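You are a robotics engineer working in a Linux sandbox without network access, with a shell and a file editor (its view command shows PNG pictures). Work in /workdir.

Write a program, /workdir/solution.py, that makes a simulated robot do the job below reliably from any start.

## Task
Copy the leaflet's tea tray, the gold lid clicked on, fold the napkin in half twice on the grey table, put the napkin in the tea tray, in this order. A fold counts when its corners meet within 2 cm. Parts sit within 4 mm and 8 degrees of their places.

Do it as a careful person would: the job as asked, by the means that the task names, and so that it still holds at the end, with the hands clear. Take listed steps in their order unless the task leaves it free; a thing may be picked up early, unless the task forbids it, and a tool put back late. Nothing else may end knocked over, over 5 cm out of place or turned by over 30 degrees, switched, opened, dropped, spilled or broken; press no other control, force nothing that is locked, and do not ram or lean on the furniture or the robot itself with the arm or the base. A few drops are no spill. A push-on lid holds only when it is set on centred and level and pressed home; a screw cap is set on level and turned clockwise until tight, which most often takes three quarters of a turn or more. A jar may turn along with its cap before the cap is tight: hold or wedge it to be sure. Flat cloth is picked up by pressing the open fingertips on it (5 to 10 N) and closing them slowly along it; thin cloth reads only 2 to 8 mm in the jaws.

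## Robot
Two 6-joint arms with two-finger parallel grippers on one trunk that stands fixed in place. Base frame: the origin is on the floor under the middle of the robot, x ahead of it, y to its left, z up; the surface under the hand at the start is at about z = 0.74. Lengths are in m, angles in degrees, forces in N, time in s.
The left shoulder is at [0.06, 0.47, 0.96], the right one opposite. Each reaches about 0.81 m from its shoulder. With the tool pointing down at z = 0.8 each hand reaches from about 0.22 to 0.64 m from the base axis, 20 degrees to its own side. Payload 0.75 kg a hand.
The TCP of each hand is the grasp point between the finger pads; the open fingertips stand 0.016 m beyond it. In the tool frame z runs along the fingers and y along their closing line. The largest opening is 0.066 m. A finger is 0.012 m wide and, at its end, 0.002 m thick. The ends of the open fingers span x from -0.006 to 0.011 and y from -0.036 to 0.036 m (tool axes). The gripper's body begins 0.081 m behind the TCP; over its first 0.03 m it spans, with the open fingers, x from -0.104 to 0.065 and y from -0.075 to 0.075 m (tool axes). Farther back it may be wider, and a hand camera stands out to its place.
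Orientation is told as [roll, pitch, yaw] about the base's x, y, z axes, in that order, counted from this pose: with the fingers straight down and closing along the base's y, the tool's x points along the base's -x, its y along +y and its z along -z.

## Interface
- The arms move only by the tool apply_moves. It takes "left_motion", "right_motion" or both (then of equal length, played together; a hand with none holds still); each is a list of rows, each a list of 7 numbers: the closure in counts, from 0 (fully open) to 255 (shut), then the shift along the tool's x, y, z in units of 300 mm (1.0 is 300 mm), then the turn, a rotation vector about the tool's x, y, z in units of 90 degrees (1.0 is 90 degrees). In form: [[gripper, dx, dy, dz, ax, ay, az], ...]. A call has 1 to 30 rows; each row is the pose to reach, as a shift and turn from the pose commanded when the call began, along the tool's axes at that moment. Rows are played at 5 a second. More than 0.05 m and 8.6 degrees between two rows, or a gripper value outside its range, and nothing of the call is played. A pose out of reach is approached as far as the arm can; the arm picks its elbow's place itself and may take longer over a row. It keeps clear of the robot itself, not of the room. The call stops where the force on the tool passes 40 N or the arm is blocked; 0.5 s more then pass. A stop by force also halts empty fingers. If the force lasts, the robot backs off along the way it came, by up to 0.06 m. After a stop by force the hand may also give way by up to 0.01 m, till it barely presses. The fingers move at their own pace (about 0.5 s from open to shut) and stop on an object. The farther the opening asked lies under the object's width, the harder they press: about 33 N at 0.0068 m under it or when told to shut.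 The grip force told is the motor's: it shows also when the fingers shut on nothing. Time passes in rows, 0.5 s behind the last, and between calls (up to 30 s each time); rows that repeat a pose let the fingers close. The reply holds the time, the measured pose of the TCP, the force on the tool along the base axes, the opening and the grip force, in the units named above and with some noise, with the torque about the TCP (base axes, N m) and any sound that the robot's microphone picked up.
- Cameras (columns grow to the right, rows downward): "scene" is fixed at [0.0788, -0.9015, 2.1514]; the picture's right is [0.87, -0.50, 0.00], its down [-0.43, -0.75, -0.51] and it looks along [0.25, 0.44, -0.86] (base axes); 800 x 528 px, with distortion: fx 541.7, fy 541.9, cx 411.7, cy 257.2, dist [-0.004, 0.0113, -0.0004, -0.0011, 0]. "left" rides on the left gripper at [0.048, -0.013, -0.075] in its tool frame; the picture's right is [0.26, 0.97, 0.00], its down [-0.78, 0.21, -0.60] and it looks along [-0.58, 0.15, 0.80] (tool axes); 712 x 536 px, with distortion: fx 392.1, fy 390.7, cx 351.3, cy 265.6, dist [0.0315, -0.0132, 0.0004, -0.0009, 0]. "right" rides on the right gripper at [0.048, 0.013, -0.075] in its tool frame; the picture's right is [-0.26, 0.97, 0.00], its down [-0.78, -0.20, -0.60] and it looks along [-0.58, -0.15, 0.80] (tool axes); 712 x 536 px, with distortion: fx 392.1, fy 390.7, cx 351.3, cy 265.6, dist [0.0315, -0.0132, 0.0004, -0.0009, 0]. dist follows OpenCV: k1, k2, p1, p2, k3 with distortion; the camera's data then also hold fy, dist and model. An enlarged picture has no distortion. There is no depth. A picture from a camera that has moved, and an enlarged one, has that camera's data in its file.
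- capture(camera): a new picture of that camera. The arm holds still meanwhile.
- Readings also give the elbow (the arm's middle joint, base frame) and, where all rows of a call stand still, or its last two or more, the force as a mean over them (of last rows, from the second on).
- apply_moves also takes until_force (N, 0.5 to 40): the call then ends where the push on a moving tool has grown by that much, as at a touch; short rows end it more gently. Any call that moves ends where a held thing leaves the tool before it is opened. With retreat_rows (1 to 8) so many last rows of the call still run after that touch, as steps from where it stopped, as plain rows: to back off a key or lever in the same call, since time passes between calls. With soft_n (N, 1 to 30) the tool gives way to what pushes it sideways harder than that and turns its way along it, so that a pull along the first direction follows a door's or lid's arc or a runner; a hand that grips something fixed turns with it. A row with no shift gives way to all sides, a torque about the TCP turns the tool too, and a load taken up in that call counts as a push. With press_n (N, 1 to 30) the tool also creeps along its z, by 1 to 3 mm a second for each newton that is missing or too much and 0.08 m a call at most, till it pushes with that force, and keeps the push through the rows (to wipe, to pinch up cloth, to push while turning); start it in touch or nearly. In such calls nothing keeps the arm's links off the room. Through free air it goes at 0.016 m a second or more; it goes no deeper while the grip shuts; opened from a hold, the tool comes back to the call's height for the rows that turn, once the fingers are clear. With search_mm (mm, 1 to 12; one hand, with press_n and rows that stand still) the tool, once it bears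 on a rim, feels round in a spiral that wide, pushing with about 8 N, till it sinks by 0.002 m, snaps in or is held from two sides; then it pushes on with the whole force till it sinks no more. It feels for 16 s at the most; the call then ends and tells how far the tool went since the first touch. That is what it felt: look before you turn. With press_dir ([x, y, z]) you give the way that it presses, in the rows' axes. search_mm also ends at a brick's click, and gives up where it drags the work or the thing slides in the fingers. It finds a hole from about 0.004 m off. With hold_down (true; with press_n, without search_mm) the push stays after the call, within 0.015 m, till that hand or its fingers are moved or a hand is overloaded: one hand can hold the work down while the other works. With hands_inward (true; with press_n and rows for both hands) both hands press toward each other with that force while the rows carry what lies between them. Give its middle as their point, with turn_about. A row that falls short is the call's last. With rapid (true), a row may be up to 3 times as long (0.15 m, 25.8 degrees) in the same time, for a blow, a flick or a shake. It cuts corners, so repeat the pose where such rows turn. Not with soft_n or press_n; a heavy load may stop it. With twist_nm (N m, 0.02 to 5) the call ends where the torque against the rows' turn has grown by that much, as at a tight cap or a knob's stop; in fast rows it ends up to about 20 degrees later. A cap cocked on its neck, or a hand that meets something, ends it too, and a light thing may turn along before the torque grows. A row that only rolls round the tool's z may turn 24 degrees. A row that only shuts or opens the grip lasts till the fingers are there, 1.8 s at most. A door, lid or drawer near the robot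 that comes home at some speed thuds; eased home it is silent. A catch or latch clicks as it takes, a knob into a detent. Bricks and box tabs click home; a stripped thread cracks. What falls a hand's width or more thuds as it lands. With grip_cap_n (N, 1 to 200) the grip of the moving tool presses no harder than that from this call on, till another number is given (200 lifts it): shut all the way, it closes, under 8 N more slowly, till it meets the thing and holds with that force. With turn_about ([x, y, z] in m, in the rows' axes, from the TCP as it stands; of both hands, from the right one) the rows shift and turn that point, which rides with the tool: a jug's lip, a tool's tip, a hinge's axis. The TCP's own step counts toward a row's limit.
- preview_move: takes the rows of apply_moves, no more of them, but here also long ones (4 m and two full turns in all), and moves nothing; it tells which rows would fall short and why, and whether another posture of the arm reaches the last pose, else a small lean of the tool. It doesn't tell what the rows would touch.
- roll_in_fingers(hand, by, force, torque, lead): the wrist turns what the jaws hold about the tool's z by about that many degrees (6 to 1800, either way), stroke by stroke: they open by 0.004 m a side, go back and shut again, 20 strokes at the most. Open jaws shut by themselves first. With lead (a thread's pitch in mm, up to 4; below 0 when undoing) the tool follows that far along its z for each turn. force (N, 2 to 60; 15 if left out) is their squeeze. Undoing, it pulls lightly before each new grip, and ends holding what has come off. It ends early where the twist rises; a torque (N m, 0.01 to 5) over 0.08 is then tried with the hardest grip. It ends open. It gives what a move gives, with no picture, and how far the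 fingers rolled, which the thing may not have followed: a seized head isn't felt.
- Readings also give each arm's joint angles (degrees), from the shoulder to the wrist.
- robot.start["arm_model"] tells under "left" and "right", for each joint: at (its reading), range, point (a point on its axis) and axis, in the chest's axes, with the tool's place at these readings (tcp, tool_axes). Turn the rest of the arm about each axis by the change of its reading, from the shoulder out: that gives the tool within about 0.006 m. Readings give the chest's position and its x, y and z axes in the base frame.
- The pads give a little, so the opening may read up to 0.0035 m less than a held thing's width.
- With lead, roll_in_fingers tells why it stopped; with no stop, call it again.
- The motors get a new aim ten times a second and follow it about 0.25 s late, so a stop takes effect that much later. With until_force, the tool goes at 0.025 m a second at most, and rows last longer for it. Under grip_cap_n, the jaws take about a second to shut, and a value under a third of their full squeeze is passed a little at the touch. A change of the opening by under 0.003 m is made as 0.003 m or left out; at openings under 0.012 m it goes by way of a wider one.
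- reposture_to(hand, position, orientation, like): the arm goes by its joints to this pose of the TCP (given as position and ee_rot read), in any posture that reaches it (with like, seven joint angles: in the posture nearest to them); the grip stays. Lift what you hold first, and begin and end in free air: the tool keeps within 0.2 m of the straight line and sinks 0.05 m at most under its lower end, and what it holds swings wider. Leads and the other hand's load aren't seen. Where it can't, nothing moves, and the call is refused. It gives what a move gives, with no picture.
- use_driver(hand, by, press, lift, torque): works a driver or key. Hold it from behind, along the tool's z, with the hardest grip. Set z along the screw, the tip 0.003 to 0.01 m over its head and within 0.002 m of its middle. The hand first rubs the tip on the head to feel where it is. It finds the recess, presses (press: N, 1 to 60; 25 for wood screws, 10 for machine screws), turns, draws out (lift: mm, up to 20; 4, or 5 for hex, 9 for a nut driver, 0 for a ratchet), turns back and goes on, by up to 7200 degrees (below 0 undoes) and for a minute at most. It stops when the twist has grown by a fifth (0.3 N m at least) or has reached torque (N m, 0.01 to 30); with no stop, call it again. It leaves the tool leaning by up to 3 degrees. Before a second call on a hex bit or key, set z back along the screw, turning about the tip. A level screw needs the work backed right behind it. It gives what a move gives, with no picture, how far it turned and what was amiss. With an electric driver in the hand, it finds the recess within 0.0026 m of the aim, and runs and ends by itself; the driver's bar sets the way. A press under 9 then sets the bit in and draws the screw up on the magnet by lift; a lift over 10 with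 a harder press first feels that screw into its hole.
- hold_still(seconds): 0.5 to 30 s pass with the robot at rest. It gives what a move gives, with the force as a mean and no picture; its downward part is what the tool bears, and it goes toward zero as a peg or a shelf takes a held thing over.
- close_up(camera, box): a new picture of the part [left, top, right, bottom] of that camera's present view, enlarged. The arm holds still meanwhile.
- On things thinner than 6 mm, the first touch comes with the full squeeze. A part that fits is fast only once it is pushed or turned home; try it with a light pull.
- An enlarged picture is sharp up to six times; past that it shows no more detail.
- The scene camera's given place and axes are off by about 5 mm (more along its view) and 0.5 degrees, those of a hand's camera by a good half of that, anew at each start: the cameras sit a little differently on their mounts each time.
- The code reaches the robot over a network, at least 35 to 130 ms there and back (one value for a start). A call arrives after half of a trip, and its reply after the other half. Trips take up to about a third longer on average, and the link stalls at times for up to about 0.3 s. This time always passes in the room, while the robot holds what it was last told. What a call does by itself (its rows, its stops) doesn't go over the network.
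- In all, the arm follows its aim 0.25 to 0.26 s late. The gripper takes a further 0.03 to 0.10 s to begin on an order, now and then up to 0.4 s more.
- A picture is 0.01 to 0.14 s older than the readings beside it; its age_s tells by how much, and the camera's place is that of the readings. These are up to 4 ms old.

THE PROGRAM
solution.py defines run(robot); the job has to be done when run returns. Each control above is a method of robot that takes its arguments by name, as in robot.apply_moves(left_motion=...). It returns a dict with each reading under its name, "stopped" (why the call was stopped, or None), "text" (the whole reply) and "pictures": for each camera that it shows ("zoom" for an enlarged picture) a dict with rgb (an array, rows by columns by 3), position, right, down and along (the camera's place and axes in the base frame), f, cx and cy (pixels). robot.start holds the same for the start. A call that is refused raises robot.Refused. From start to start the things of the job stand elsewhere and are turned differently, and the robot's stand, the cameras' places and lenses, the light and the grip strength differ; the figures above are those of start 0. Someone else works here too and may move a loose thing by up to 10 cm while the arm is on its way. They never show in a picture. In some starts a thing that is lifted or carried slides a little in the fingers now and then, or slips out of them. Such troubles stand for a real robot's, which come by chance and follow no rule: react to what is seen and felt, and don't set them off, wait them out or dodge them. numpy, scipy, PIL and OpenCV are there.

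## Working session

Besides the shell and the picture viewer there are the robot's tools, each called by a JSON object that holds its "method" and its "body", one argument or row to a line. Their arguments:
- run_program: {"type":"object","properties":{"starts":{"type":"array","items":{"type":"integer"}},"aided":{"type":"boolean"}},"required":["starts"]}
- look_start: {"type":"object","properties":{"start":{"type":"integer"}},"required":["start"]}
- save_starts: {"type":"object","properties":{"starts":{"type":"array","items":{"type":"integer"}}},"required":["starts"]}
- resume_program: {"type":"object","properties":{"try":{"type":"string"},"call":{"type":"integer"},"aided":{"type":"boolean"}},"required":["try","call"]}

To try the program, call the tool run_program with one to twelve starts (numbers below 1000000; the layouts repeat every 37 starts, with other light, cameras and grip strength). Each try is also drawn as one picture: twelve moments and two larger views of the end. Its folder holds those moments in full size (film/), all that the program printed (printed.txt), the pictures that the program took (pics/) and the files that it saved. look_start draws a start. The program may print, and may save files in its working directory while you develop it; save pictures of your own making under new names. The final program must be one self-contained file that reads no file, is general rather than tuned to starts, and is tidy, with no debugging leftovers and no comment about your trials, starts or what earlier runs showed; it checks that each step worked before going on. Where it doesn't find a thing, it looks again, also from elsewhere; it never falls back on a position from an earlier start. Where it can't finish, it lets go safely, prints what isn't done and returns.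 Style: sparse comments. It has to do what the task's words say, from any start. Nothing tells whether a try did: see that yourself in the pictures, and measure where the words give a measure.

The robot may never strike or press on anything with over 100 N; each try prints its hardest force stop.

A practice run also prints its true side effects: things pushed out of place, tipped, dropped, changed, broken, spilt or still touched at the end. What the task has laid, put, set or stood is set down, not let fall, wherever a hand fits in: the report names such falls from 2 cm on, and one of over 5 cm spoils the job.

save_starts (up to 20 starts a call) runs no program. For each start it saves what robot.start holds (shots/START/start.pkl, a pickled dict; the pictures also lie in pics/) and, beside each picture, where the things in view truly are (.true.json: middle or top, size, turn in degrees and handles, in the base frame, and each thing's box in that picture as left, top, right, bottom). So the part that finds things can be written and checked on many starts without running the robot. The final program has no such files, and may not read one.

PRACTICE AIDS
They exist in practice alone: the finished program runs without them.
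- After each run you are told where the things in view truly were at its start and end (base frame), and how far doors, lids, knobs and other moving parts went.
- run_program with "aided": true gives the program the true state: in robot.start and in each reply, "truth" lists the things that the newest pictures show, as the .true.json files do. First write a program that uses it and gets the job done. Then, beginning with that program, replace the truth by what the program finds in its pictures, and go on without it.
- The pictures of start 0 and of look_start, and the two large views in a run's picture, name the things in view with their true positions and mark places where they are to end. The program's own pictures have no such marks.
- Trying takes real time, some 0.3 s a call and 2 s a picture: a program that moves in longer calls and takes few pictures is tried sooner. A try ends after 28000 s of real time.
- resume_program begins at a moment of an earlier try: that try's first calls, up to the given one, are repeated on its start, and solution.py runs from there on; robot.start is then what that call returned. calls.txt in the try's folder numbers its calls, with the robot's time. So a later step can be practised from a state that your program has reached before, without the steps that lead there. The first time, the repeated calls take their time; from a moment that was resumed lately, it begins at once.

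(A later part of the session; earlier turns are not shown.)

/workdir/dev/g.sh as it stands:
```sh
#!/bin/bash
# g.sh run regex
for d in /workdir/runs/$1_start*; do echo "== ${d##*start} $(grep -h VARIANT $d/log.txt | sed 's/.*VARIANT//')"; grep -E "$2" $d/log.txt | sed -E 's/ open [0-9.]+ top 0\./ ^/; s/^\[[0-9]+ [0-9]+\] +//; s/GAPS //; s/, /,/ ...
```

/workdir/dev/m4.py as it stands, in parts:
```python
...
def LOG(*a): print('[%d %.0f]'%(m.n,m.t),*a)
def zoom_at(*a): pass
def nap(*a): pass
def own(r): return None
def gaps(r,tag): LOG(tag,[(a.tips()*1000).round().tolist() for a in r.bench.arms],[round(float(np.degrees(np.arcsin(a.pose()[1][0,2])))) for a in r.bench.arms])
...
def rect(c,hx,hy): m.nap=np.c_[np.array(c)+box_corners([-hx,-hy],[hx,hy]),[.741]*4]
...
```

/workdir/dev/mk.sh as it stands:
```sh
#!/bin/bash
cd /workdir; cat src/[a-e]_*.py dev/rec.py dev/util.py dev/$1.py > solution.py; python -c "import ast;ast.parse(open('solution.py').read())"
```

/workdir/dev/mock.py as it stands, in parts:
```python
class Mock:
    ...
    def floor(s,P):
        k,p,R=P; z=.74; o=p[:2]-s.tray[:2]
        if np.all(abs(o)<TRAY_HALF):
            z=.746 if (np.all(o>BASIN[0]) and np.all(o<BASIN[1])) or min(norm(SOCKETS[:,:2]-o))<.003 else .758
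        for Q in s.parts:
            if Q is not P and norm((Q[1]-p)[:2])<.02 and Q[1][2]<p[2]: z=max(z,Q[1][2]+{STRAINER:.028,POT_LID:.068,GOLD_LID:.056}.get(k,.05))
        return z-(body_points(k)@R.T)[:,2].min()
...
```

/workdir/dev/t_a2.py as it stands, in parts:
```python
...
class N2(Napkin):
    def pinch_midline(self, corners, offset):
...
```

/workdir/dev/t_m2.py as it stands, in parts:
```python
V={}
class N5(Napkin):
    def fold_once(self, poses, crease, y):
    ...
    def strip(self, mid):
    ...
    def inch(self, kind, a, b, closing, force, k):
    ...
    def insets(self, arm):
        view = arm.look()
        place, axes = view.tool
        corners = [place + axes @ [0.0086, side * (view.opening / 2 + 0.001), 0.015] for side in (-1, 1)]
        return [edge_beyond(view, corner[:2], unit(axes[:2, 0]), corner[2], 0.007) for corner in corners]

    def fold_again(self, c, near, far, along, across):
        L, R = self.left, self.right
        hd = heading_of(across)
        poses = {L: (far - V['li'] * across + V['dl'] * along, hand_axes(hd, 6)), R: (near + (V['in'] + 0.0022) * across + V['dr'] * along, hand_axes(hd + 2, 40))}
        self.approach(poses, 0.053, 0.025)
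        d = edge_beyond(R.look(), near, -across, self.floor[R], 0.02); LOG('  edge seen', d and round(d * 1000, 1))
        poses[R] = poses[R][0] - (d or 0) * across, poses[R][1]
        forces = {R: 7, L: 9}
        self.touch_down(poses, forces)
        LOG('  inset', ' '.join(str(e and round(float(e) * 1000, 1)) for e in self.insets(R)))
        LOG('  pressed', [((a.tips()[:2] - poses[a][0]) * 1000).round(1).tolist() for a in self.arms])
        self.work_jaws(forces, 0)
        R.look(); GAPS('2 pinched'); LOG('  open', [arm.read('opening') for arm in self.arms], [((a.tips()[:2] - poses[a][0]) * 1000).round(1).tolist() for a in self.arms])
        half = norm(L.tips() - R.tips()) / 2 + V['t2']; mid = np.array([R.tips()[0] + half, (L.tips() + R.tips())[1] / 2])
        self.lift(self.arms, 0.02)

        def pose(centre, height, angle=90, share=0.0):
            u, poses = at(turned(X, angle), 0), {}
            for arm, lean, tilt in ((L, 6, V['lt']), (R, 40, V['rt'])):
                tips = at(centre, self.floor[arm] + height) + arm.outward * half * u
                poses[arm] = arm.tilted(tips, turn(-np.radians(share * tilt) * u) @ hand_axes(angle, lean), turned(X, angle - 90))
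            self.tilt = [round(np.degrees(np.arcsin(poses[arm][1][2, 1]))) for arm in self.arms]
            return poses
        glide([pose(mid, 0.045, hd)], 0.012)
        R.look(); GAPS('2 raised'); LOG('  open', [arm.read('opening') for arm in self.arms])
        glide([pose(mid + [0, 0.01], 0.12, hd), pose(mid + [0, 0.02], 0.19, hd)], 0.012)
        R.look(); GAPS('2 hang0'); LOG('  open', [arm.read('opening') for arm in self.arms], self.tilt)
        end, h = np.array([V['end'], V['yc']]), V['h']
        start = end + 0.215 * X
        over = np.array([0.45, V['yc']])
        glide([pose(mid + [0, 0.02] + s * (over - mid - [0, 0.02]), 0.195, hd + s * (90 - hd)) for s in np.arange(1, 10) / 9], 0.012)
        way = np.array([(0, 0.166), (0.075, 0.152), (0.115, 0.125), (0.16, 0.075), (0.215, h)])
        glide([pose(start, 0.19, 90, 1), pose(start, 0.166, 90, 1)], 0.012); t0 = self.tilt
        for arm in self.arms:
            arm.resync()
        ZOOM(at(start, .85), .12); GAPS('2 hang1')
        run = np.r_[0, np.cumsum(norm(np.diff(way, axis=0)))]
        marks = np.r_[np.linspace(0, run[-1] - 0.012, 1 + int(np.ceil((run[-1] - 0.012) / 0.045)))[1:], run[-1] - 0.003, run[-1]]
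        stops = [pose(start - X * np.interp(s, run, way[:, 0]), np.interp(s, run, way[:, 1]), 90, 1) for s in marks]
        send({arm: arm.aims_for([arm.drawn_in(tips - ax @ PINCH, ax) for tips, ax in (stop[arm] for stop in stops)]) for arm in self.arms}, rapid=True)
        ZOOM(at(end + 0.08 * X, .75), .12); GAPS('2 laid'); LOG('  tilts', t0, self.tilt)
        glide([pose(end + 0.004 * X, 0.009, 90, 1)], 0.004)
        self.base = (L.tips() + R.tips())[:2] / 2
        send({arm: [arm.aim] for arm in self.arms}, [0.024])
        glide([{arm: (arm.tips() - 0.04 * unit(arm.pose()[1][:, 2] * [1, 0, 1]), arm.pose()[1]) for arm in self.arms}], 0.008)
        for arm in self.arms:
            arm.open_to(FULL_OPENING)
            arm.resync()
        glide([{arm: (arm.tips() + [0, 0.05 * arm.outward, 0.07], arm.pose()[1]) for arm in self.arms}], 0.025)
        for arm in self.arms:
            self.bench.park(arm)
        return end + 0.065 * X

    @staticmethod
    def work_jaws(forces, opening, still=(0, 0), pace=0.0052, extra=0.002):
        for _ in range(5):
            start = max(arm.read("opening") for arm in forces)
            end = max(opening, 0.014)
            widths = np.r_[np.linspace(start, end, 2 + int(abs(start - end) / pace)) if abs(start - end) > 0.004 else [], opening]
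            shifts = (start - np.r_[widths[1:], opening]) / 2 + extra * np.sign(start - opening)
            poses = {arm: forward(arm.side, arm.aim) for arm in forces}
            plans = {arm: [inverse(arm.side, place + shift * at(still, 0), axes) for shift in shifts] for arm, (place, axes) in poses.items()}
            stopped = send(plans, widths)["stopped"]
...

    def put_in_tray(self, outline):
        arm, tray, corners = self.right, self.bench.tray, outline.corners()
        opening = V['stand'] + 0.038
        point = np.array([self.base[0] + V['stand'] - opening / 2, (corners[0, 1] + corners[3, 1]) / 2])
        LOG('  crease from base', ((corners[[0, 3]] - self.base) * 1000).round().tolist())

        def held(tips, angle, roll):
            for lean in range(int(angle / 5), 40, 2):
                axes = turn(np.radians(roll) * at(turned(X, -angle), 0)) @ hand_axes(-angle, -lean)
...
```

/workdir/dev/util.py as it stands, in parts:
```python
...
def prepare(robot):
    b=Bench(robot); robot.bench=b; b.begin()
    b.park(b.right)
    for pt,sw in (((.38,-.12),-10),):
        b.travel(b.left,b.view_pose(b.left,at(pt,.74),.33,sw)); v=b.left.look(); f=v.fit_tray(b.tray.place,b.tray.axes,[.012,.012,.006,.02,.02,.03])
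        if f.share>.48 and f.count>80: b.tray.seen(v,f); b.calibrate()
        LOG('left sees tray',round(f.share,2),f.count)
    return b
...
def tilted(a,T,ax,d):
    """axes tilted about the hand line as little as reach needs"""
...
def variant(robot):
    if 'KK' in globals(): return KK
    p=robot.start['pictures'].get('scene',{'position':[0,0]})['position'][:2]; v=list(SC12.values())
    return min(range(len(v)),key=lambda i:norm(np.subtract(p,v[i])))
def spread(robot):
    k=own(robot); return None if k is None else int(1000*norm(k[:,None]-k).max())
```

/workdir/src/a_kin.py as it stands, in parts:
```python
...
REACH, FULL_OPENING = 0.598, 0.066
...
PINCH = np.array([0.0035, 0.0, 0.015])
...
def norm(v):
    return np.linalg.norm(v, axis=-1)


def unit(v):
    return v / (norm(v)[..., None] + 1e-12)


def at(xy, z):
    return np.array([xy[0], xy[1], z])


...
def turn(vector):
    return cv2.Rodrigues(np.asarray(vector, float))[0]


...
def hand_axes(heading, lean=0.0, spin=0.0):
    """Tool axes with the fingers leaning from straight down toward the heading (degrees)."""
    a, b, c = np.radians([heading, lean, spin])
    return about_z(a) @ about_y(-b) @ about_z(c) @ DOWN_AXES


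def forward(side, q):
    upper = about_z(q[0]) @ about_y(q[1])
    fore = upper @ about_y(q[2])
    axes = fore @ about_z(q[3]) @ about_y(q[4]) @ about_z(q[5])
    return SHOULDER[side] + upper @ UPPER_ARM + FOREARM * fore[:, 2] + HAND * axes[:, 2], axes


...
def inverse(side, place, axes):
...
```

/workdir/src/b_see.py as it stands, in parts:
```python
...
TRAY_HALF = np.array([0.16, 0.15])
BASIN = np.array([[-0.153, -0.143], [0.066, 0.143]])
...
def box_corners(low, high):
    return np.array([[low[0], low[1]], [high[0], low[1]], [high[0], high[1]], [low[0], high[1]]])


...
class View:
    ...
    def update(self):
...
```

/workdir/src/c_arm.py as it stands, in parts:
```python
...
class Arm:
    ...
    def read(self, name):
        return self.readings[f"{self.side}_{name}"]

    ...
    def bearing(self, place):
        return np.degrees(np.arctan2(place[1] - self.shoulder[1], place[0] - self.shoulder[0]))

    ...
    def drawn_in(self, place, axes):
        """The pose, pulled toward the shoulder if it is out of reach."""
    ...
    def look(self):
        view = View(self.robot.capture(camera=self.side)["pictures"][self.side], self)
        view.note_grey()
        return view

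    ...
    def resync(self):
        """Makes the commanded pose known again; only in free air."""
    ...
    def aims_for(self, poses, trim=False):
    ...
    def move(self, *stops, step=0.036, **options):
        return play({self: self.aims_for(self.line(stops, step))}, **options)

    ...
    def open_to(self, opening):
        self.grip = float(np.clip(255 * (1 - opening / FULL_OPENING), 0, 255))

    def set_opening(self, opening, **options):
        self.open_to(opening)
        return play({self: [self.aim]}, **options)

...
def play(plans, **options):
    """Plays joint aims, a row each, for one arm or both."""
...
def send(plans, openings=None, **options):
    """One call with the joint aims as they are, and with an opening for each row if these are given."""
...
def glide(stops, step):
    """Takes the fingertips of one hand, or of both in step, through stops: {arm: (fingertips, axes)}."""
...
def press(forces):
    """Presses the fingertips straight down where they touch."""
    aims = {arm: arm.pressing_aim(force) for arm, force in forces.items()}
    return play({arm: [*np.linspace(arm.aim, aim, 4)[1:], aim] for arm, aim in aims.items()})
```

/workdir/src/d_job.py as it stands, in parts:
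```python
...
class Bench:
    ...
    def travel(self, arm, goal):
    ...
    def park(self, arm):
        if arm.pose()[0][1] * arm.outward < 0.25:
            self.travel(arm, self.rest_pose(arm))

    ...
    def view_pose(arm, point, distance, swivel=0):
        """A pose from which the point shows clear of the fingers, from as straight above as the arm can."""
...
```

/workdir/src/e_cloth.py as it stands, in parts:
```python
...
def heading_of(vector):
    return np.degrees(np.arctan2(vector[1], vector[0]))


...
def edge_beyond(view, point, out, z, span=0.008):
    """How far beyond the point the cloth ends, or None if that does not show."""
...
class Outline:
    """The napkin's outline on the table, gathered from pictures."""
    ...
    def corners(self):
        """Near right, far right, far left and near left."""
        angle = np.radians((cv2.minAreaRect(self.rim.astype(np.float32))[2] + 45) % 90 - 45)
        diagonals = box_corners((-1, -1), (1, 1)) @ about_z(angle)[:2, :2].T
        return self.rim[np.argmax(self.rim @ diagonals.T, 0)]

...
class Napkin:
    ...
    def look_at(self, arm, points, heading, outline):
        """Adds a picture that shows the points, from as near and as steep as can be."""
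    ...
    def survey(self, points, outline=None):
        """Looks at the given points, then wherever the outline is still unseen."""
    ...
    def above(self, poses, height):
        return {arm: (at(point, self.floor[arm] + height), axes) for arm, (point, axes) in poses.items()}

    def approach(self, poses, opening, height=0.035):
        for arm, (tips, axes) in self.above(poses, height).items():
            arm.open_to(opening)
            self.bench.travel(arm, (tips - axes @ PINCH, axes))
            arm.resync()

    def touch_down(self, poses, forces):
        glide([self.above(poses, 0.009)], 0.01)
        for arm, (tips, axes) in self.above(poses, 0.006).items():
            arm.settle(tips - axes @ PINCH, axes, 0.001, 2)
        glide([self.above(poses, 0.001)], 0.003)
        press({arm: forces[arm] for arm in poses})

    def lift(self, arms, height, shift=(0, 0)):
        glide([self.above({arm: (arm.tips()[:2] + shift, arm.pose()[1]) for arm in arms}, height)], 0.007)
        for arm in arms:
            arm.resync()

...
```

```bash
cd /workdir; dev/g.sh 043 "VARIANT|FOLD 1|2 laid|FOLD 2|3 pinched|IN TRAY|RUBBED|END G" 130 | head -110
```

```text
== 12  (12, 0, 30, 0, 5)
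VARIANT (12,0,30,0,5)
FOLD 1 [[4,-6,0],[6,-7,0],[-10,-343,0],[-8,-344,0]] ^755
2 laid [[15,2,0],[-5,9,1],[31,-26,-1],[11,-19,0]] ^773
FOLD 2 [[16,2,0],[-5,9,1],[36,-23,-1],[15,-16,0]] ^774
3 pinched [[13,9,0],[-4,8,1],[33,-12,-1],[16,-13,0]] ^782
IN TRAY [[12,18,-7],[-3,-10,1],[31,22,-21],[16,-6,-13]] ^772
RUBBED [[10,11,-12],[-3,-9,0],[31,13,-17],[18,-7,-5]] ^771
END [[11,12,-15],[-4,-9,0],[31,14,-19],[16,-7,-4]] ^771
== 123  (16, 0, 10, 18, 8)
VARIANT (16,0,10,18,8)
FOLD 1 [[3,-7,-1],[5,-8,0],[-9,-343,-1],[-7,-344,0]] ^754
2 laid [[49,5,-4],[40,-2,0],[18,-88,-4],[9,-95,0]] ^786
FOLD 2 [[50,4,-4],[40,-2,0],[18,-90,-4],[8,-96,0]] ^782
3 pinched [[58,10,-4],[40,0,0],[27,-84,-4],[9,-94,0]] ^783
IN TRAY [[51,37,-4],[40,41,0],[25,-3,-4],[14,1,0]] ^789
RUBBED [[49,39,-6],[39,41,0],[25,-1,-6],[15,1,0]] ^789
END [[50,39,-4],[39,41,0],[25,-2,-4],[14,0,0]] ^789
== 160  (12, -2, 30, 0, 3)
VARIANT (12,-2,30,0,3)
FOLD 1 [[2,-7,-1],[5,-7,0],[-8,-344,-1],[-5,-344,0]] ^754
2 laid [[16,1,1],[0,9,0],[14,-9,0],[-2,-1,-1]] ^769
FOLD 2 [[16,2,1],[0,9,0],[14,-9,0],[-2,-2,-1]] ^773
3 pinched [[18,7,1],[-1,8,0],[17,-3,0],[-2,-2,-1]] ^772
IN TRAY [[29,32,1],[1,4,0],[27,26,0],[-1,-2,-1]] ^773
RUBBED [[35,20,14],[4,6,2],[23,14,0],[-8,0,-12]] ^769
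END [[32,21,1],[2,3,0],[26,15,0],[-4,-3,-1]] ^771
== 197  (12, -2, 10, 12, 3)
VARIANT (12,-2,10,12,3)
FOLD 1 [[2,-8,-1],[6,-8,0],[-5,-344,-1],[-1,-344,0]] ^755
2 laid [[8,1,0],[-7,8,1],[30,-8,-1],[15,-1,0]] ^792
FOLD 2 [[9,1,0],[-4,11,1],[28,-12,-1],[15,-2,0]] ^779
3 pinched [[10,1,0],[-5,10,1],[30,-9,-1],[15,0,0]] ^786
IN TRAY [[12,24,-5],[-6,5,1],[28,23,-21],[10,4,-15]] ^779
RUBBED [[7,9,-7],[-5,7,0],[25,4,-15],[13,2,-8]] ^778
END [[10,12,-8],[-5,7,1],[27,7,-16],[12,2,-7]] ^777
== 234  (16, -2, 30, 0, 5)
VARIANT (16,-2,30,0,5)
FOLD 1 [[45,7,0],[8,9,0],[7,-344,0],[-30,-342,0]] ^757
2 laid [[116,49,0],[193,45,0],[18,-37,0],[95,-41,0]] ^785
FOLD 2 [[117,52,0],[193,45,0],[19,-35,0],[95,-42,0]] ^785
3 pinched [[122,55,0],[193,47,0],[20,-35,0],[91,-43,0]] ^785
IN TRAY [[76,92,0],[201,107,12],[24,-8,0],[149,7,12]] ^784
RUBBED [[36,63,-7],[203,109,12],[9,-26,-7],[176,20,12]] ^784
END [[45,68,-3],[204,110,12],[12,-24,-3],[171,18,12]] ^784
== 271  (16, -2, 10, 18, 5)
VARIANT (16,-2,10,18,5)
FOLD 1 [[4,-8,-1],[9,-7,0],[-5,-344,-1],[0,-343,0]] ^755
2 laid [[9,-2,0],[-2,8,0],[9,-55,0],[-2,-45,0]] ^772
FOLD 2 [[10,-2,0],[-3,10,0],[11,-58,0],[-2,-46,0]] ^774
3 pinched [[9,0,0],[-1,8,0],[3,-50,0],[-7,-42,0]] ^784
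IN TRAY [[11,1,-1],[1,18,0],[-6,-25,-1],[-16,-8,0]] ^783
END [[11,1,-1],[1,18,0],[-6,-25,-1],[-16,-8,0]] ^783
== 308  (12, 2, 30, 0, 8)
VARIANT (12,2,30,0,8)
FOLD 1 [[4,-8,-1],[7,-8,0],[-3,-344,-1],[0,-344,0]] ^755
2 laid [[-12,-17,0],[24,90,0],[-20,-110,0],[16,-3,0]] ^774
FOLD 2 [[-12,-17,0],[22,90,0],[-19,-110,0],[15,-3,0]] ^772
3 pinched [[8,8,-1],[15,92,0],[10,-83,-1],[17,1,0]] ^781
IN TRAY [[6,10,-7],[-6,26,0],[20,-14,-7],[8,2,0]] ^777
RUBBED [[6,9,1],[-6,26,1],[18,-16,-1],[6,1,-1]] ^777
END [[7,10,-1],[-6,26,1],[20,-15,-2],[7,1,0]] ^777
== 345  (12, 2, 10, 18, 8)
VARIANT (12,2,10,18,8)
FOLD 1 [[3,-8,-1],[4,-8,-1],[-17,-343,0],[-16,-343,0]] ^755
2 laid [[11,-1,-1],[4,13,0],[13,-14,-1],[6,0,0]] ^772
FOLD 2 [[12,-1,-1],[6,16,0],[11,-18,-1],[5,-1,0]] ^766
3 pinched [[13,6,0],[6,15,0],[13,-9,-1],[6,0,-1]] ^791
IN TRAY [[14,3,-2],[8,14,0],[8,-6,-2],[2,5,0]] ^783
END [[14,3,-2],[8,14,0],[8,-6,-2],[2,5,0]] ^783
== 382  (16, 2, 30, 0, 3)
VARIANT (16,2,30,0,3)
FOLD 1 [[4,-7,-1],[6,-8,0],[-18,-343,-1],[-16,-344,0]] ^754
2 laid [[4,1,0],[-1,79,0],[19,-77,0],[14,1,0]] ^778
FOLD 2 [[5,1,0],[-1,79,0],[21,-76,0],[15,2,0]] ^771
3 pinched [[6,3,-1],[-3,78,0],[24,-72,-1],[15,3,0]] ^768
IN TRAY [[19,31,0],[23,46,0],[8,-13,0],[12,2,0]] ^782
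RUBBED [[20,23,-1],[24,39,0],[-1,-17,-1],[3,-1,0]] ^785
END [[19,24,0],[25,40,0],[4,-17,0],[10,-1,0]] ^781
== 419  (16, 2, 10, 12, 3)
VARIANT (16,2,10,12,3)
FOLD 1 [[44,7,0],[9,9,0],[10,-344,0],[-25,-342,0]] ^758
2 laid [[118,58,0],[62,36,0],[38,14,0],[-18,-8,0]] ^776
FOLD 2 [[120,59,0],[63,36,0],[40,14,0],[-17,-9,0]] ^77
3 pinched [[114,79,0],[58,47,0],[41,23,0],[-15,-9,0]] ^771
IN TRAY [[109,104,-19],[58,49,0],[37,51,-19],[-14,-4,0]] ^773
RUBBED [[85,62,0],[45,36,0],[28,20,0],[-12,-6,0]] ^773
END [[99,75,0],[52,41,0],[35,29,0],[-12,-5,0]] ^774
== 49  (12, 0, 10, 12, 5)
VARIANT (12,0,10,12,5)
FOLD 1 [[6,-8,0],[5,-7,0],[-17,-344,0],[-18,-343,0]] ^755
2 laid [[17,2,0],[3,16,0],[13,-16,0],[-1,-2,0]] ^772
FOLD 2 [[18,2,0],[4,17,0],[13,-17,0],[-1,-2,0]] ^766
3 pinched [[19,8,0],[3,17,0],[15,-10,0],[-1,-1,0]] ^785
IN TRAY [[16,25,-17],[-3,10,0],[18,14,-18],[-1,-1,-1]] ^784
RUBBED [[20,17,-3],[-2,12,0],[14,2,-14],[-8,-3,-11]] ^783
END [[16,18,-11],[-3,12,0],[15,3,-14],[-4,-3,-3]] ^784
== 86  (16, 0, 30, 0, 8)
VARIANT (16,0,30,0,8)
FOLD 1 [[5,-7,-1],[7,-8,0],[-11,-343,-1],[-9,-344,0]] ^755
2 laid [[32,11,1],[76,-15,0],[-47,-66,-13],[-3,-92,-14]] ^782
FOLD 2 [[32,11,0],[76,-15,0],[-48,-67,-11],[-4,-93,-11]] ^782
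3 pinched [[33,11,2],[75,-12,0],[-47,-69,-11],[-5,-92,-13]] ^782
IN TRAY [[34,11,10],[73,-8,0],[-46,-69,-11],[-7,-88,-21]] ^78
RUBBED [[34,11,10],[73,-8,0],[-46,-69,-11],[-7,-88,-21]] ^78
END [[34,11,10],[73,-8,0],[-46,-69,-11],[-7,-88,-21]] ^78
```

```bash
cd /workdir; python - <<'E'
m=open('dev/t_m2.py').read(); j=open('dev/t_j2.py').read()
head=m[:m.index('    def fold_again')]
wj=m[m.index('    @staticmethod\n    def work_jaws'):m.index('    def put_in_tray')]
new=head+'''    def fold_again(self, c, near, far, along, across):
        L, R = self.left, self.right
        hd = heading_of(across)
        poses = {L: (far - V['li'] * across + V['dl'] * along, hand_axes(hd, 6)), R: (near + (V['in'] + 0.0022) * across + V['dr'] * along, hand_axes(hd + 2, 40))}
        self.approach(poses, 0.053, 0.025)
        d = edge_beyond(R.look(), near, -across, self.floor[R], 0.02); LOG('  edge seen', d and round(d * 1000, 1))
        poses[R] = poses[R][0] - (d or 0) * across, poses[R][1]
        forces = {R: 7, L: 9}
        self.touch_down(poses, forces)
        LOG('  inset', ' '.join(str(e and round(float(e) * 1000, 1)) for e in self.insets(R)))
        LOG('  pressed', [((a.tips()[:2] - poses[a][0]) * 1000).round(1).tolist() for a in self.arms])
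        self.work_jaws(forces, 0)
        R.look(); GAPS('2 pinched'); LOG('  open', [arm.read('opening') for arm in self.arms], [((a.tips()[:2] - poses[a][0]) * 1000).round(1).tolist() for a in self.arms])
        half = norm(L.tips() - R.tips()) / 2 + V['t2']; mid = np.array([R.tips()[0] + half, (L.tips() + R.tips())[1] / 2])
        self.lift(self.arms, 0.02)

        def pose(y, height, wish=0):
            leans, wishes, poses = {R: 40, L: np.interp(y, (0.02, 0.12), (16, 6))}, {R: wish * V['rt'], L: wish * 10}, {}
            for arm in self.arms:
                tips = np.array([mid[0] + arm.outward * half, y, self.floor[arm] + height])
                poses[arm] = arm.tilted(tips, turn(np.radians([wishes[arm], 0, 0])) @ hand_axes(0, leans[arm]), Y)
            self.tilt = [round(np.degrees(np.arcsin(poses[arm][1][2, 1]))) for arm in self.arms]
            return poses
        glide([pose(mid[1], 0.05)], 0.012)
        R.look(); GAPS('2 raised')
        glide([pose(mid[1] + 0.01, 0.12), pose(mid[1] + 0.02, 0.19)], 0.012)
        R.look(); GAPS('2 hang0'); LOG('  open', [arm.read('opening') for arm in self.arms], self.tilt)
        end = V['end']
        way = np.array([(0, 0.166), (0.075, 0.152), (0.115, 0.125), (0.16, 0.075), (0.215, V['h'])])
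        glide([pose(end + 0.215, 0.186), pose(end + 0.215, 0.166)], 0.012); t0 = self.tilt
        for arm in self.arms:
            arm.resync()
        run = np.r_[0, np.cumsum(norm(np.diff(way, axis=0)))]
        marks = np.r_[np.linspace(0, run[-1] - 0.012, 1 + int(np.ceil((run[-1] - 0.012) / 0.045)))[1:], run[-1] - 0.003, run[-1]]
        stops = [pose(end + 0.215 - np.interp(s, run, way[:, 0]), np.interp(s, run, way[:, 1]), s / run[-1]) for s in marks]
        send({arm: arm.aims_for([arm.drawn_in(tips - ax @ PINCH, ax) for tips, ax in (stop[arm] for stop in stops)]) for arm in self.arms}, rapid=True)
        ZOOM(np.array([mid[0], .08, .75]), .12); GAPS('2 laid'); LOG('  tilts', t0, self.tilt)
        glide([pose(end + 0.004, 0.009, 1)], 0.004)
        self.base = (L.tips() + R.tips())[:2] / 2
        send({arm: [arm.aim] for arm in self.arms}, [0.024])
        glide([pose(end + 0.004, 0.05)], 0.008)
        for arm in self.arms:
            arm.open_to(FULL_OPENING)
            arm.resync()
        glide([{arm: (arm.tips() + [0.03 * arm.outward, 0.05 * arm.outward, 0.05], arm.pose()[1]) for arm in self.arms}], 0.025)
        self.bench.park(R)
        return np.array([mid[0], end + 0.065])

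'''+wj+'''    def nudge(self, arm, outer, inward, closing, force, tag, opening=0.05):
        headings = [(heading_of(inward) + side - arm.bearing(outer) + 180) % 360 - 180 for side in (-90, 90)]
        heading = arm.bearing(outer) + min(headings, key=lambda h: abs(h - 10 * arm.outward))
        poses = {arm: (outer + opening / 2 * inward, hand_axes(heading, 6))}
        self.approach(poses, opening, 0.04)
        glide([self.above(poses, 0.012), self.above(poses, 0.003)], 0.008)
        press({arm: force})
        self.work_jaws({arm: force}, opening - closing, inward, extra=0.001)
        arm.look(); GAPS('  closed')
        self.lift([arm], 0.05)
        arm.look(); GAPS('NUDGE %s %d' % (tag, closing * 1000)); LOG('  spread', SPREAD())

    def square(self, arm, kind, closing, guess):
        for op in kind:
            k = OWN()
            e = guess if k is None else np.array([k[:, 0].min(), k[:, 1].max()])
            inset, inward = {'d': ((.008, -.008), unit(X - Y)), 'D': ((.016, -.016), unit(X - Y)), 'y': ((.028, -.005), -Y), 'x': ((.005, -.022), X)}[op]
            self.nudge(arm, e + inset, inward, closing, 5, op)

    def to_wall(self, push, guess):
        arm, tray, k = self.right, self.bench.tray, OWN()
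        e = guess if k is None else np.array([k[:, 0].min(), k[:, 1].max()])
        corner = (tray.place + tray.axes @ [BASIN[:, 0].min(), BASIN[:, 1].max(), 0])[:2]
        inset = np.array([0.055, -0.055])
        poses = {arm: (e + inset, hand_axes(20, 6))}
        self.approach(poses, 0.012, 0.04)
        glide([self.above(poses, 0.012), self.above(poses, 0.003)], 0.008)
        press({arm: 4})
        for p in (0.002, push):
            goal = corner + inset + [-p, p]
            place, axes = forward(arm.side, arm.aim); shift = at(goal - arm.tips()[:2], 0)
            n = 2 + int(norm(shift) / 0.008)
            play({arm: [inverse(arm.side, place + s * shift, axes) for s in np.arange(1, n + 1) / n]})
            arm.look(); GAPS('  pushed'); LOG('  short', ((goal - arm.tips()[:2]) * 1000).round(), 'corners', None if OWN() is None else ((OWN()[:, :2] - corner) * 1000).round().tolist())
        self.lift([arm], 0.06)
        arm.open_to(FULL_OPENING); arm.move(arm.pose())
        arm.look(); GAPS('WALL %d' % (push * 1000)); LOG('  spread', SPREAD())

    def put_in_tray(self, x):
        arm, tray, opening = self.right, self.bench.tray, V['stand'] + 0.038
        point = np.array([x, self.base[1] + V['stand'] - opening / 2])
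        poses = {arm: (point, turn(np.radians([2, 0, 0])) @ hand_axes(0, 20))}
        self.approach(poses, opening, 0.05)
        self.touch_down({arm: poses[arm]}, {arm: V['F']})
        arm.look(); inner = arm.tips()[:2] + Y * arm.read('opening') / 2
        self.work_jaws({arm: V['F']}, 0, Y, extra=V['extra'])
        LOG('PINCH 3', arm.read('opening'), 'inner moved', ((arm.tips()[:2] + Y * arm.read('opening') / 2 - inner) * 1000).round(1)); arm.look(); GAPS('3 pinched')
        self.lift([arm], 0.02)
        basin = tray.place + tray.axes @ at(BASIN.mean(0), 0)

        def pose(y, height, roll):
            return {arm: arm.tilted(basin + tray.axes @ [0.006, y, height], turn(np.radians([roll, 0, 0])) @ hand_axes(0, 8), Y)}

        end = -0.07
        self.lift([arm], V['H'] - 0.002, -0.01 * Y)
        glide([pose(min(TRAY_HALF[1] + 0.03, arm.tips()[1] - basin[1] - 0.05), V['H'], 5), pose(TRAY_HALF[1] - 0.06, V['H'] + 0.003, 5), pose(end + 0.04, V['H'] - 0.002, 5), pose(end, 0.02, 15)], 0.01)
        arm.look(); GAPS('3 laid')
        arm.set_opening(0.018)
        glide([pose(end - 0.025, 0.03, 15), pose(end - 0.035, 0.08, 15)], 0.008)
        arm.open_to(FULL_OPENING)
        guess = basin[:2] + [0.006 - 0.08, end + 0.15]
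        self.bench.travel(arm, self.bench.view_pose(arm, at(guess, 0.75), 0.2, -20)); arm.resync()
        arm.look(); GAPS('IN TRAY'); LOG('  spread', SPREAD())
        self.floor[arm] = basin[2] + 0.008
        return guess

def main(robot):
    global GAPS_LOOK,GAPS,NAP,ZOOM,SPREAD,OWN
    def OWN(): return own(robot)
    def GAPS(tag): gaps(robot,tag)
    def GAPS_LOOK(tag): robot.bench.right.look(); gaps(robot,tag)
    def NAP(): nap(robot,'  ')
    def ZOOM(p,h): zoom_at(robot,p,h)
    def SPREAD(): return spread(robot)
    k=variant(robot)
    row=[('d',16,18,'w',12),('D',16,22,'w',20),('yx',16,18,'D',22),('xy',16,22,'w',12),('d',24,22,'w',20),('D',24,18,'yx',20),('yx',22,22,'w',12),('xy',22,18,'w',20),('D',20,26,'d',22),('y',20,26,'w',16),('x',20,18,'w',16),('D',30,22,'xy',20)][k]
    V.update(li=.016,dl=.002,dr=.001,F=9,H=.033,tilt1=0,end=.02,h=.016,rt=10,t2=-.001,stand=row[2]/1000,extra=.003); V['in']=.011; LOG('VARIANT',row)
    b=prepare(robot); N=N5(b); R,L=b.right,b.left
    c=N.survey([(.45,.1),(.45,-.1)]).corners() if own(robot) is None else own(robot)[[1,2,3,0],:2]
    N.fold_once(N.pinch_midline(c),.445,.05); N.lift(N.arms,.05); mid=np.array([.385,.05])
    glide([{L:(L.tips()+[0,.05,.05],L.pose()[1])}],.025); b.park(L); GAPS_LOOK('STRIP')
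    kk=own(robot)
    if kk is None: kk=np.c_[[[.3,.22],[.3,-.12],[.3,-.12],[.3,.22]],[0]*4]
    N.inch('b',.035,.04,.016,6,kk[:,:2])
    R.open_to(FULL_OPENING)
    if hasattr(robot,'nap') and isinstance(robot.nap,np.ndarray): rect(mid,.086,.1715)
    st=N.strip(mid); GAPS('FOLD 1')
    mid=N.fold_again(*st)
    if hasattr(robot,'nap') and isinstance(robot.nap,np.ndarray): rect(mid,.086,.086)
    o=N.look_at(L,mid+box_corners((-.1,-.1),(.1,.1)),-50,Outline(b.tray)); GAPS('FOLD 2'); LOG('  spread',spread(robot))
    N.square(L,row[0],row[1]/1000,mid+[-.085,.085]); L.open_to(FULL_OPENING); b.park(L)
    ZOOM(at(mid,.75),.12)
    guess=N.put_in_tray(o.corners()[:2,0].mean())
    if row[3]=='w': N.to_wall(row[4]/1000,guess)
    else: N.square(R,row[3],row[4]/1000,guess)
    R.open_to(FULL_OPENING); b.travel(R,b.view_pose(R,at(guess+[.04,-.04],.75),.22,-20)); R.look(); GAPS('END')
'''
open('dev/t_n2.py','w').write(new)
E
grep -n "BASIN\|TRAY_H" src/b_see.py | head; for K in 0 2 5; do K=$K python dev/m4.py 49 t_n2 | grep -v ^Q5 | tail -32 | cut -c1-150; done
```

```text
75:TABLE_Z, TRAY_HEIGHT, SOCKET_DEPTH = 0.74, 0.018, 0.012
77:TRAY_HALF = np.array([0.16, 0.15])
78:BASIN = np.array([[-0.153, -0.143], [0.066, 0.143]])
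90:    for corners, outer in ((box_corners(-TRAY_HALF, TRAY_HALF), True), (box_corners(*BASIN)[::-1], False)):
94:            points.append(np.c_[line, np.full(56, 0 if side_shows else TRAY_HEIGHT)])
98:        points.append(np.c_[x + r * np.cos(a), y + r * np.sin(a), 0 * a + TRAY_HEIGHT])
328:                for place, i in self.likely_places(outlines, TABLE_Z + TRAY_HEIGHT, (0.3, -0.7), (0.7, 0), 0.003, 0.005, 5)]
337:        self.mark = np.array([0, 0, kind.rings[0][1] if kind else TRAY_HEIGHT])
[57 122]   length -1 340
[57 122]   length 1 342
[57 122]   bulge -0.9 crease -3.0 width 172 skew 1.7
[57 122] FOLD 1 [[344.0, 110.0, 1055.0], [417.0, -331.0, 935.0]] [-10, 0]
[60 130]   edge seen 2.2
[66 140]   inset 9.8 5.0
[66 140]   pressed [[-5.8, 5.4], [-4.0, -11.0]]
[68 145] 2 pinched [[446.0, 62.0, 740.0], [307.0, 40.0, 743.0]] [4, 39]
[68 145]   open [0.002, 0.002] [[-9.8, 9.2], [-4.0, -10.9]]
[71 151] 2 raised [[446.0, 51.0, 789.0], [307.0, 51.0, 789.0]] [13, 40]
[73 158] 2 hang0 [[446.0, 71.0, 929.0], [307.0, 71.0, 929.0]] [11, 40]
[73 158]   open [0.002, 0.002] [0, 0]
[75 171] 2 laid [[446.0, 20.0, 755.0], [307.0, 20.0, 754.0]] [16, 40]
[75 171]   tilts [0, 49] [10, 10]
[82 190] FOLD 2 [[314.0, 79.0, 1051.0], [417.0, -331.0, 935.0]] [-6, 0]
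[82 190]   spread None
[87 198]   closed [[317.0, 144.0, 741.0], [417.0, -331.0, 935.0]] [3, 0]
[89 201] NUDGE d 16 [[317.0, 144.0, 789.0], [417.0, -331.0, 935.0]] [3, 0]
[89 201]   spread None
[97 216] PINCH 3 0.002 inner moved [ 1.2 -1.6]
[98 216] 3 pinched [[417.0, 331.0, 935.0], [372.0, 30.0, 741.0]] [0, 18]
[103 229] 3 laid [[417.0, 331.0, 935.0], [402.0, -354.0, 760.0]] [0, 8]
[107 235] IN TRAY [[417.0, 331.0, 935.0], [329.0, -194.0, 841.0]] [0, -16]
[107 235]   spread None
[112 244]   pushed [[417.0, 331.0, 935.0], [337.0, -198.0, 746.0]] [0, 5]
[112 244]   short [1. 4.] corners None
[114 245]   pushed [[417.0, 331.0, 935.0], [329.0, -184.0, 746.0]] [0, 5]
[114 245]   short [-0.  0.] corners None
[117 249] WALL 12 [[417.0, 331.0, 935.0], [329.0, -184.0, 808.0]] [0, 5]
[117 249]   spread None
[119 251] END [[417.0, 331.0, 935.0], [369.0, -234.0, 861.0]] [0, -17]
real 16.419105052947998 sim 250.80000000000004 calls 119
[57 122]   length -1 340
[57 122]   length 1 342
[57 122]   bulge -0.9 crease -3.0 width 172 skew 1.7
[57 122] FOLD 1 [[344.0, 110.0, 1055.0], [417.0, -331.0, 935.0]] [-10, 0]
[60 130]   edge seen 2.2
[66 140]   inset 9.8 5.0
[66 140]   pressed [[-5.8, 5.4], [-4.0, -11.0]]
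[68 145] 2 pinched [[446.0, 62.0, 740.0], [307.0, 40.0, 743.0]] [4, 39]
[68 145]   open [0.002, 0.002] [[-9.8, 9.2], [-4.0, -10.9]]
[71 151] 2 raised [[446.0, 51.0, 789.0], [307.0, 51.0, 789.0]] [13, 40]
[73 158] 2 hang0 [[446.0, 71.0, 929.0], [307.0, 71.0, 929.0]] [11, 40]
[73 158]   open [0.002, 0.002] [0, 0]
[75 171] 2 laid [[446.0, 20.0, 755.0], [307.0, 20.0, 754.0]] [16, 40]
[75 171]   tilts [0, 49] [10, 10]
[82 190] FOLD 2 [[314.0, 79.0, 1051.0], [417.0, -331.0, 935.0]] [-6, 0]
[82 190]   spread None
[87 198]   closed [[315.0, 139.0, 741.0], [417.0, -331.0, 935.0]] [5, 0]
[89 200] NUDGE y 16 [[315.0, 139.0, 789.0], [417.0, -331.0, 935.0]] [5, 0]
[89 200]   spread None
[94 209]   closed [[323.0, 154.0, 740.0], [417.0, -331.0, 935.0]] [-1, 0]
[96 211] NUDGE x 16 [[323.0, 154.0, 789.0], [417.0, -331.0, 935.0]] [-1, 0]
[96 211]   spread None
[104 227] PINCH 3 0.002 inner moved [ 1.2 -1.6]
[105 227] 3 pinched [[417.0, 331.0, 935.0], [372.0, 30.0, 741.0]] [0, 18]
[110 240] 3 laid [[417.0, 331.0, 935.0], [402.0, -354.0, 760.0]] [0, 8]
[114 246] IN TRAY [[417.0, 331.0, 935.0], [329.0, -194.0, 841.0]] [0, -16]
[114 246]   spread None
[119 254]   closed [[417.0, 331.0, 935.0], [359.0, -248.0, 746.0]] [0, 4]
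[121 257] NUDGE D 22 [[417.0, 331.0, 935.0], [359.0, -248.0, 798.0]] [0, 4]
[121 257]   spread None
[123 259] END [[417.0, 331.0, 935.0], [369.0, -234.0, 861.0]] [0, -17]
real 16.807387590408325 sim 259.0 calls 123
[57 122]   length -1 340
[57 122]   length 1 342
[57 122]   bulge -0.9 crease -3.0 width 172 skew 1.7
[57 122] FOLD 1 [[344.0, 110.0, 1055.0], [417.0, -331.0, 935.0]] [-10, 0]
[60 130]   edge seen 2.2
[66 140]   inset 9.8 5.0
[66 140]   pressed [[-5.8, 5.4], [-4.0, -11.0]]
[68 145] 2 pinched [[446.0, 62.0, 740.0], [307.0, 40.0, 743.0]] [4, 39]
[68 145]   open [0.002, 0.002] [[-9.8, 9.2], [-4.0, -10.9]]
[71 151] 2 raised [[446.0, 51.0, 789.0], [307.0, 51.0, 789.0]] [13, 40]
[73 158] 2 hang0 [[446.0, 71.0, 929.0], [307.0, 71.0, 929.0]] [11, 40]
[73 158]   open [0.002, 0.002] [0, 0]
[75 171] 2 laid [[446.0, 20.0, 755.0], [307.0, 20.0, 754.0]] [16, 40]
[75 171]   tilts [0, 49] [10, 10]
[82 190] FOLD 2 [[314.0, 79.0, 1051.0], [417.0, -331.0, 935.0]] [-6, 0]
[82 190]   spread None
[87 199]   closed [[327.0, 132.0, 741.0], [417.0, -331.0, 935.0]] [3, 0]
[89 201] NUDGE D 24 [[327.0, 132.0, 789.0], [417.0, -331.0, 935.0]] [3, 0]
[89 201]   spread None
[97 216] PINCH 3 0.002 inner moved [ 1.2 -1.6]
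[98 216] 3 pinched [[417.0, 331.0, 935.0], [372.0, 30.0, 741.0]] [0, 18]
[103 229] 3 laid [[417.0, 331.0, 935.0], [402.0, -354.0, 760.0]] [0, 8]
[107 236] IN TRAY [[417.0, 331.0, 935.0], [329.0, -194.0, 841.0]] [0, -16]
[107 236]   spread None
[112 243]   closed [[417.0, 331.0, 935.0], [346.0, -246.0, 743.0]] [0, 5]
[114 246] NUDGE y 20 [[417.0, 331.0, 935.0], [346.0, -246.0, 798.0]] [0, 5]
[114 246]   spread None
[119 255]   closed [[417.0, 331.0, 935.0], [355.0, -229.0, 745.0]] [0, -1]
[121 257] NUDGE x 20 [[417.0, 331.0, 935.0], [355.0, -229.0, 798.0]] [0, -1]
[121 257]   spread None
[123 261] END [[417.0, 331.0, 935.0], [369.0, -234.0, 861.0]] [0, -17]
real 16.34965491294861 sim 261.00000000000006 calls 123
```

```bash
cd /workdir; dev/mk.sh t_n2
```

```text
(no output)
```

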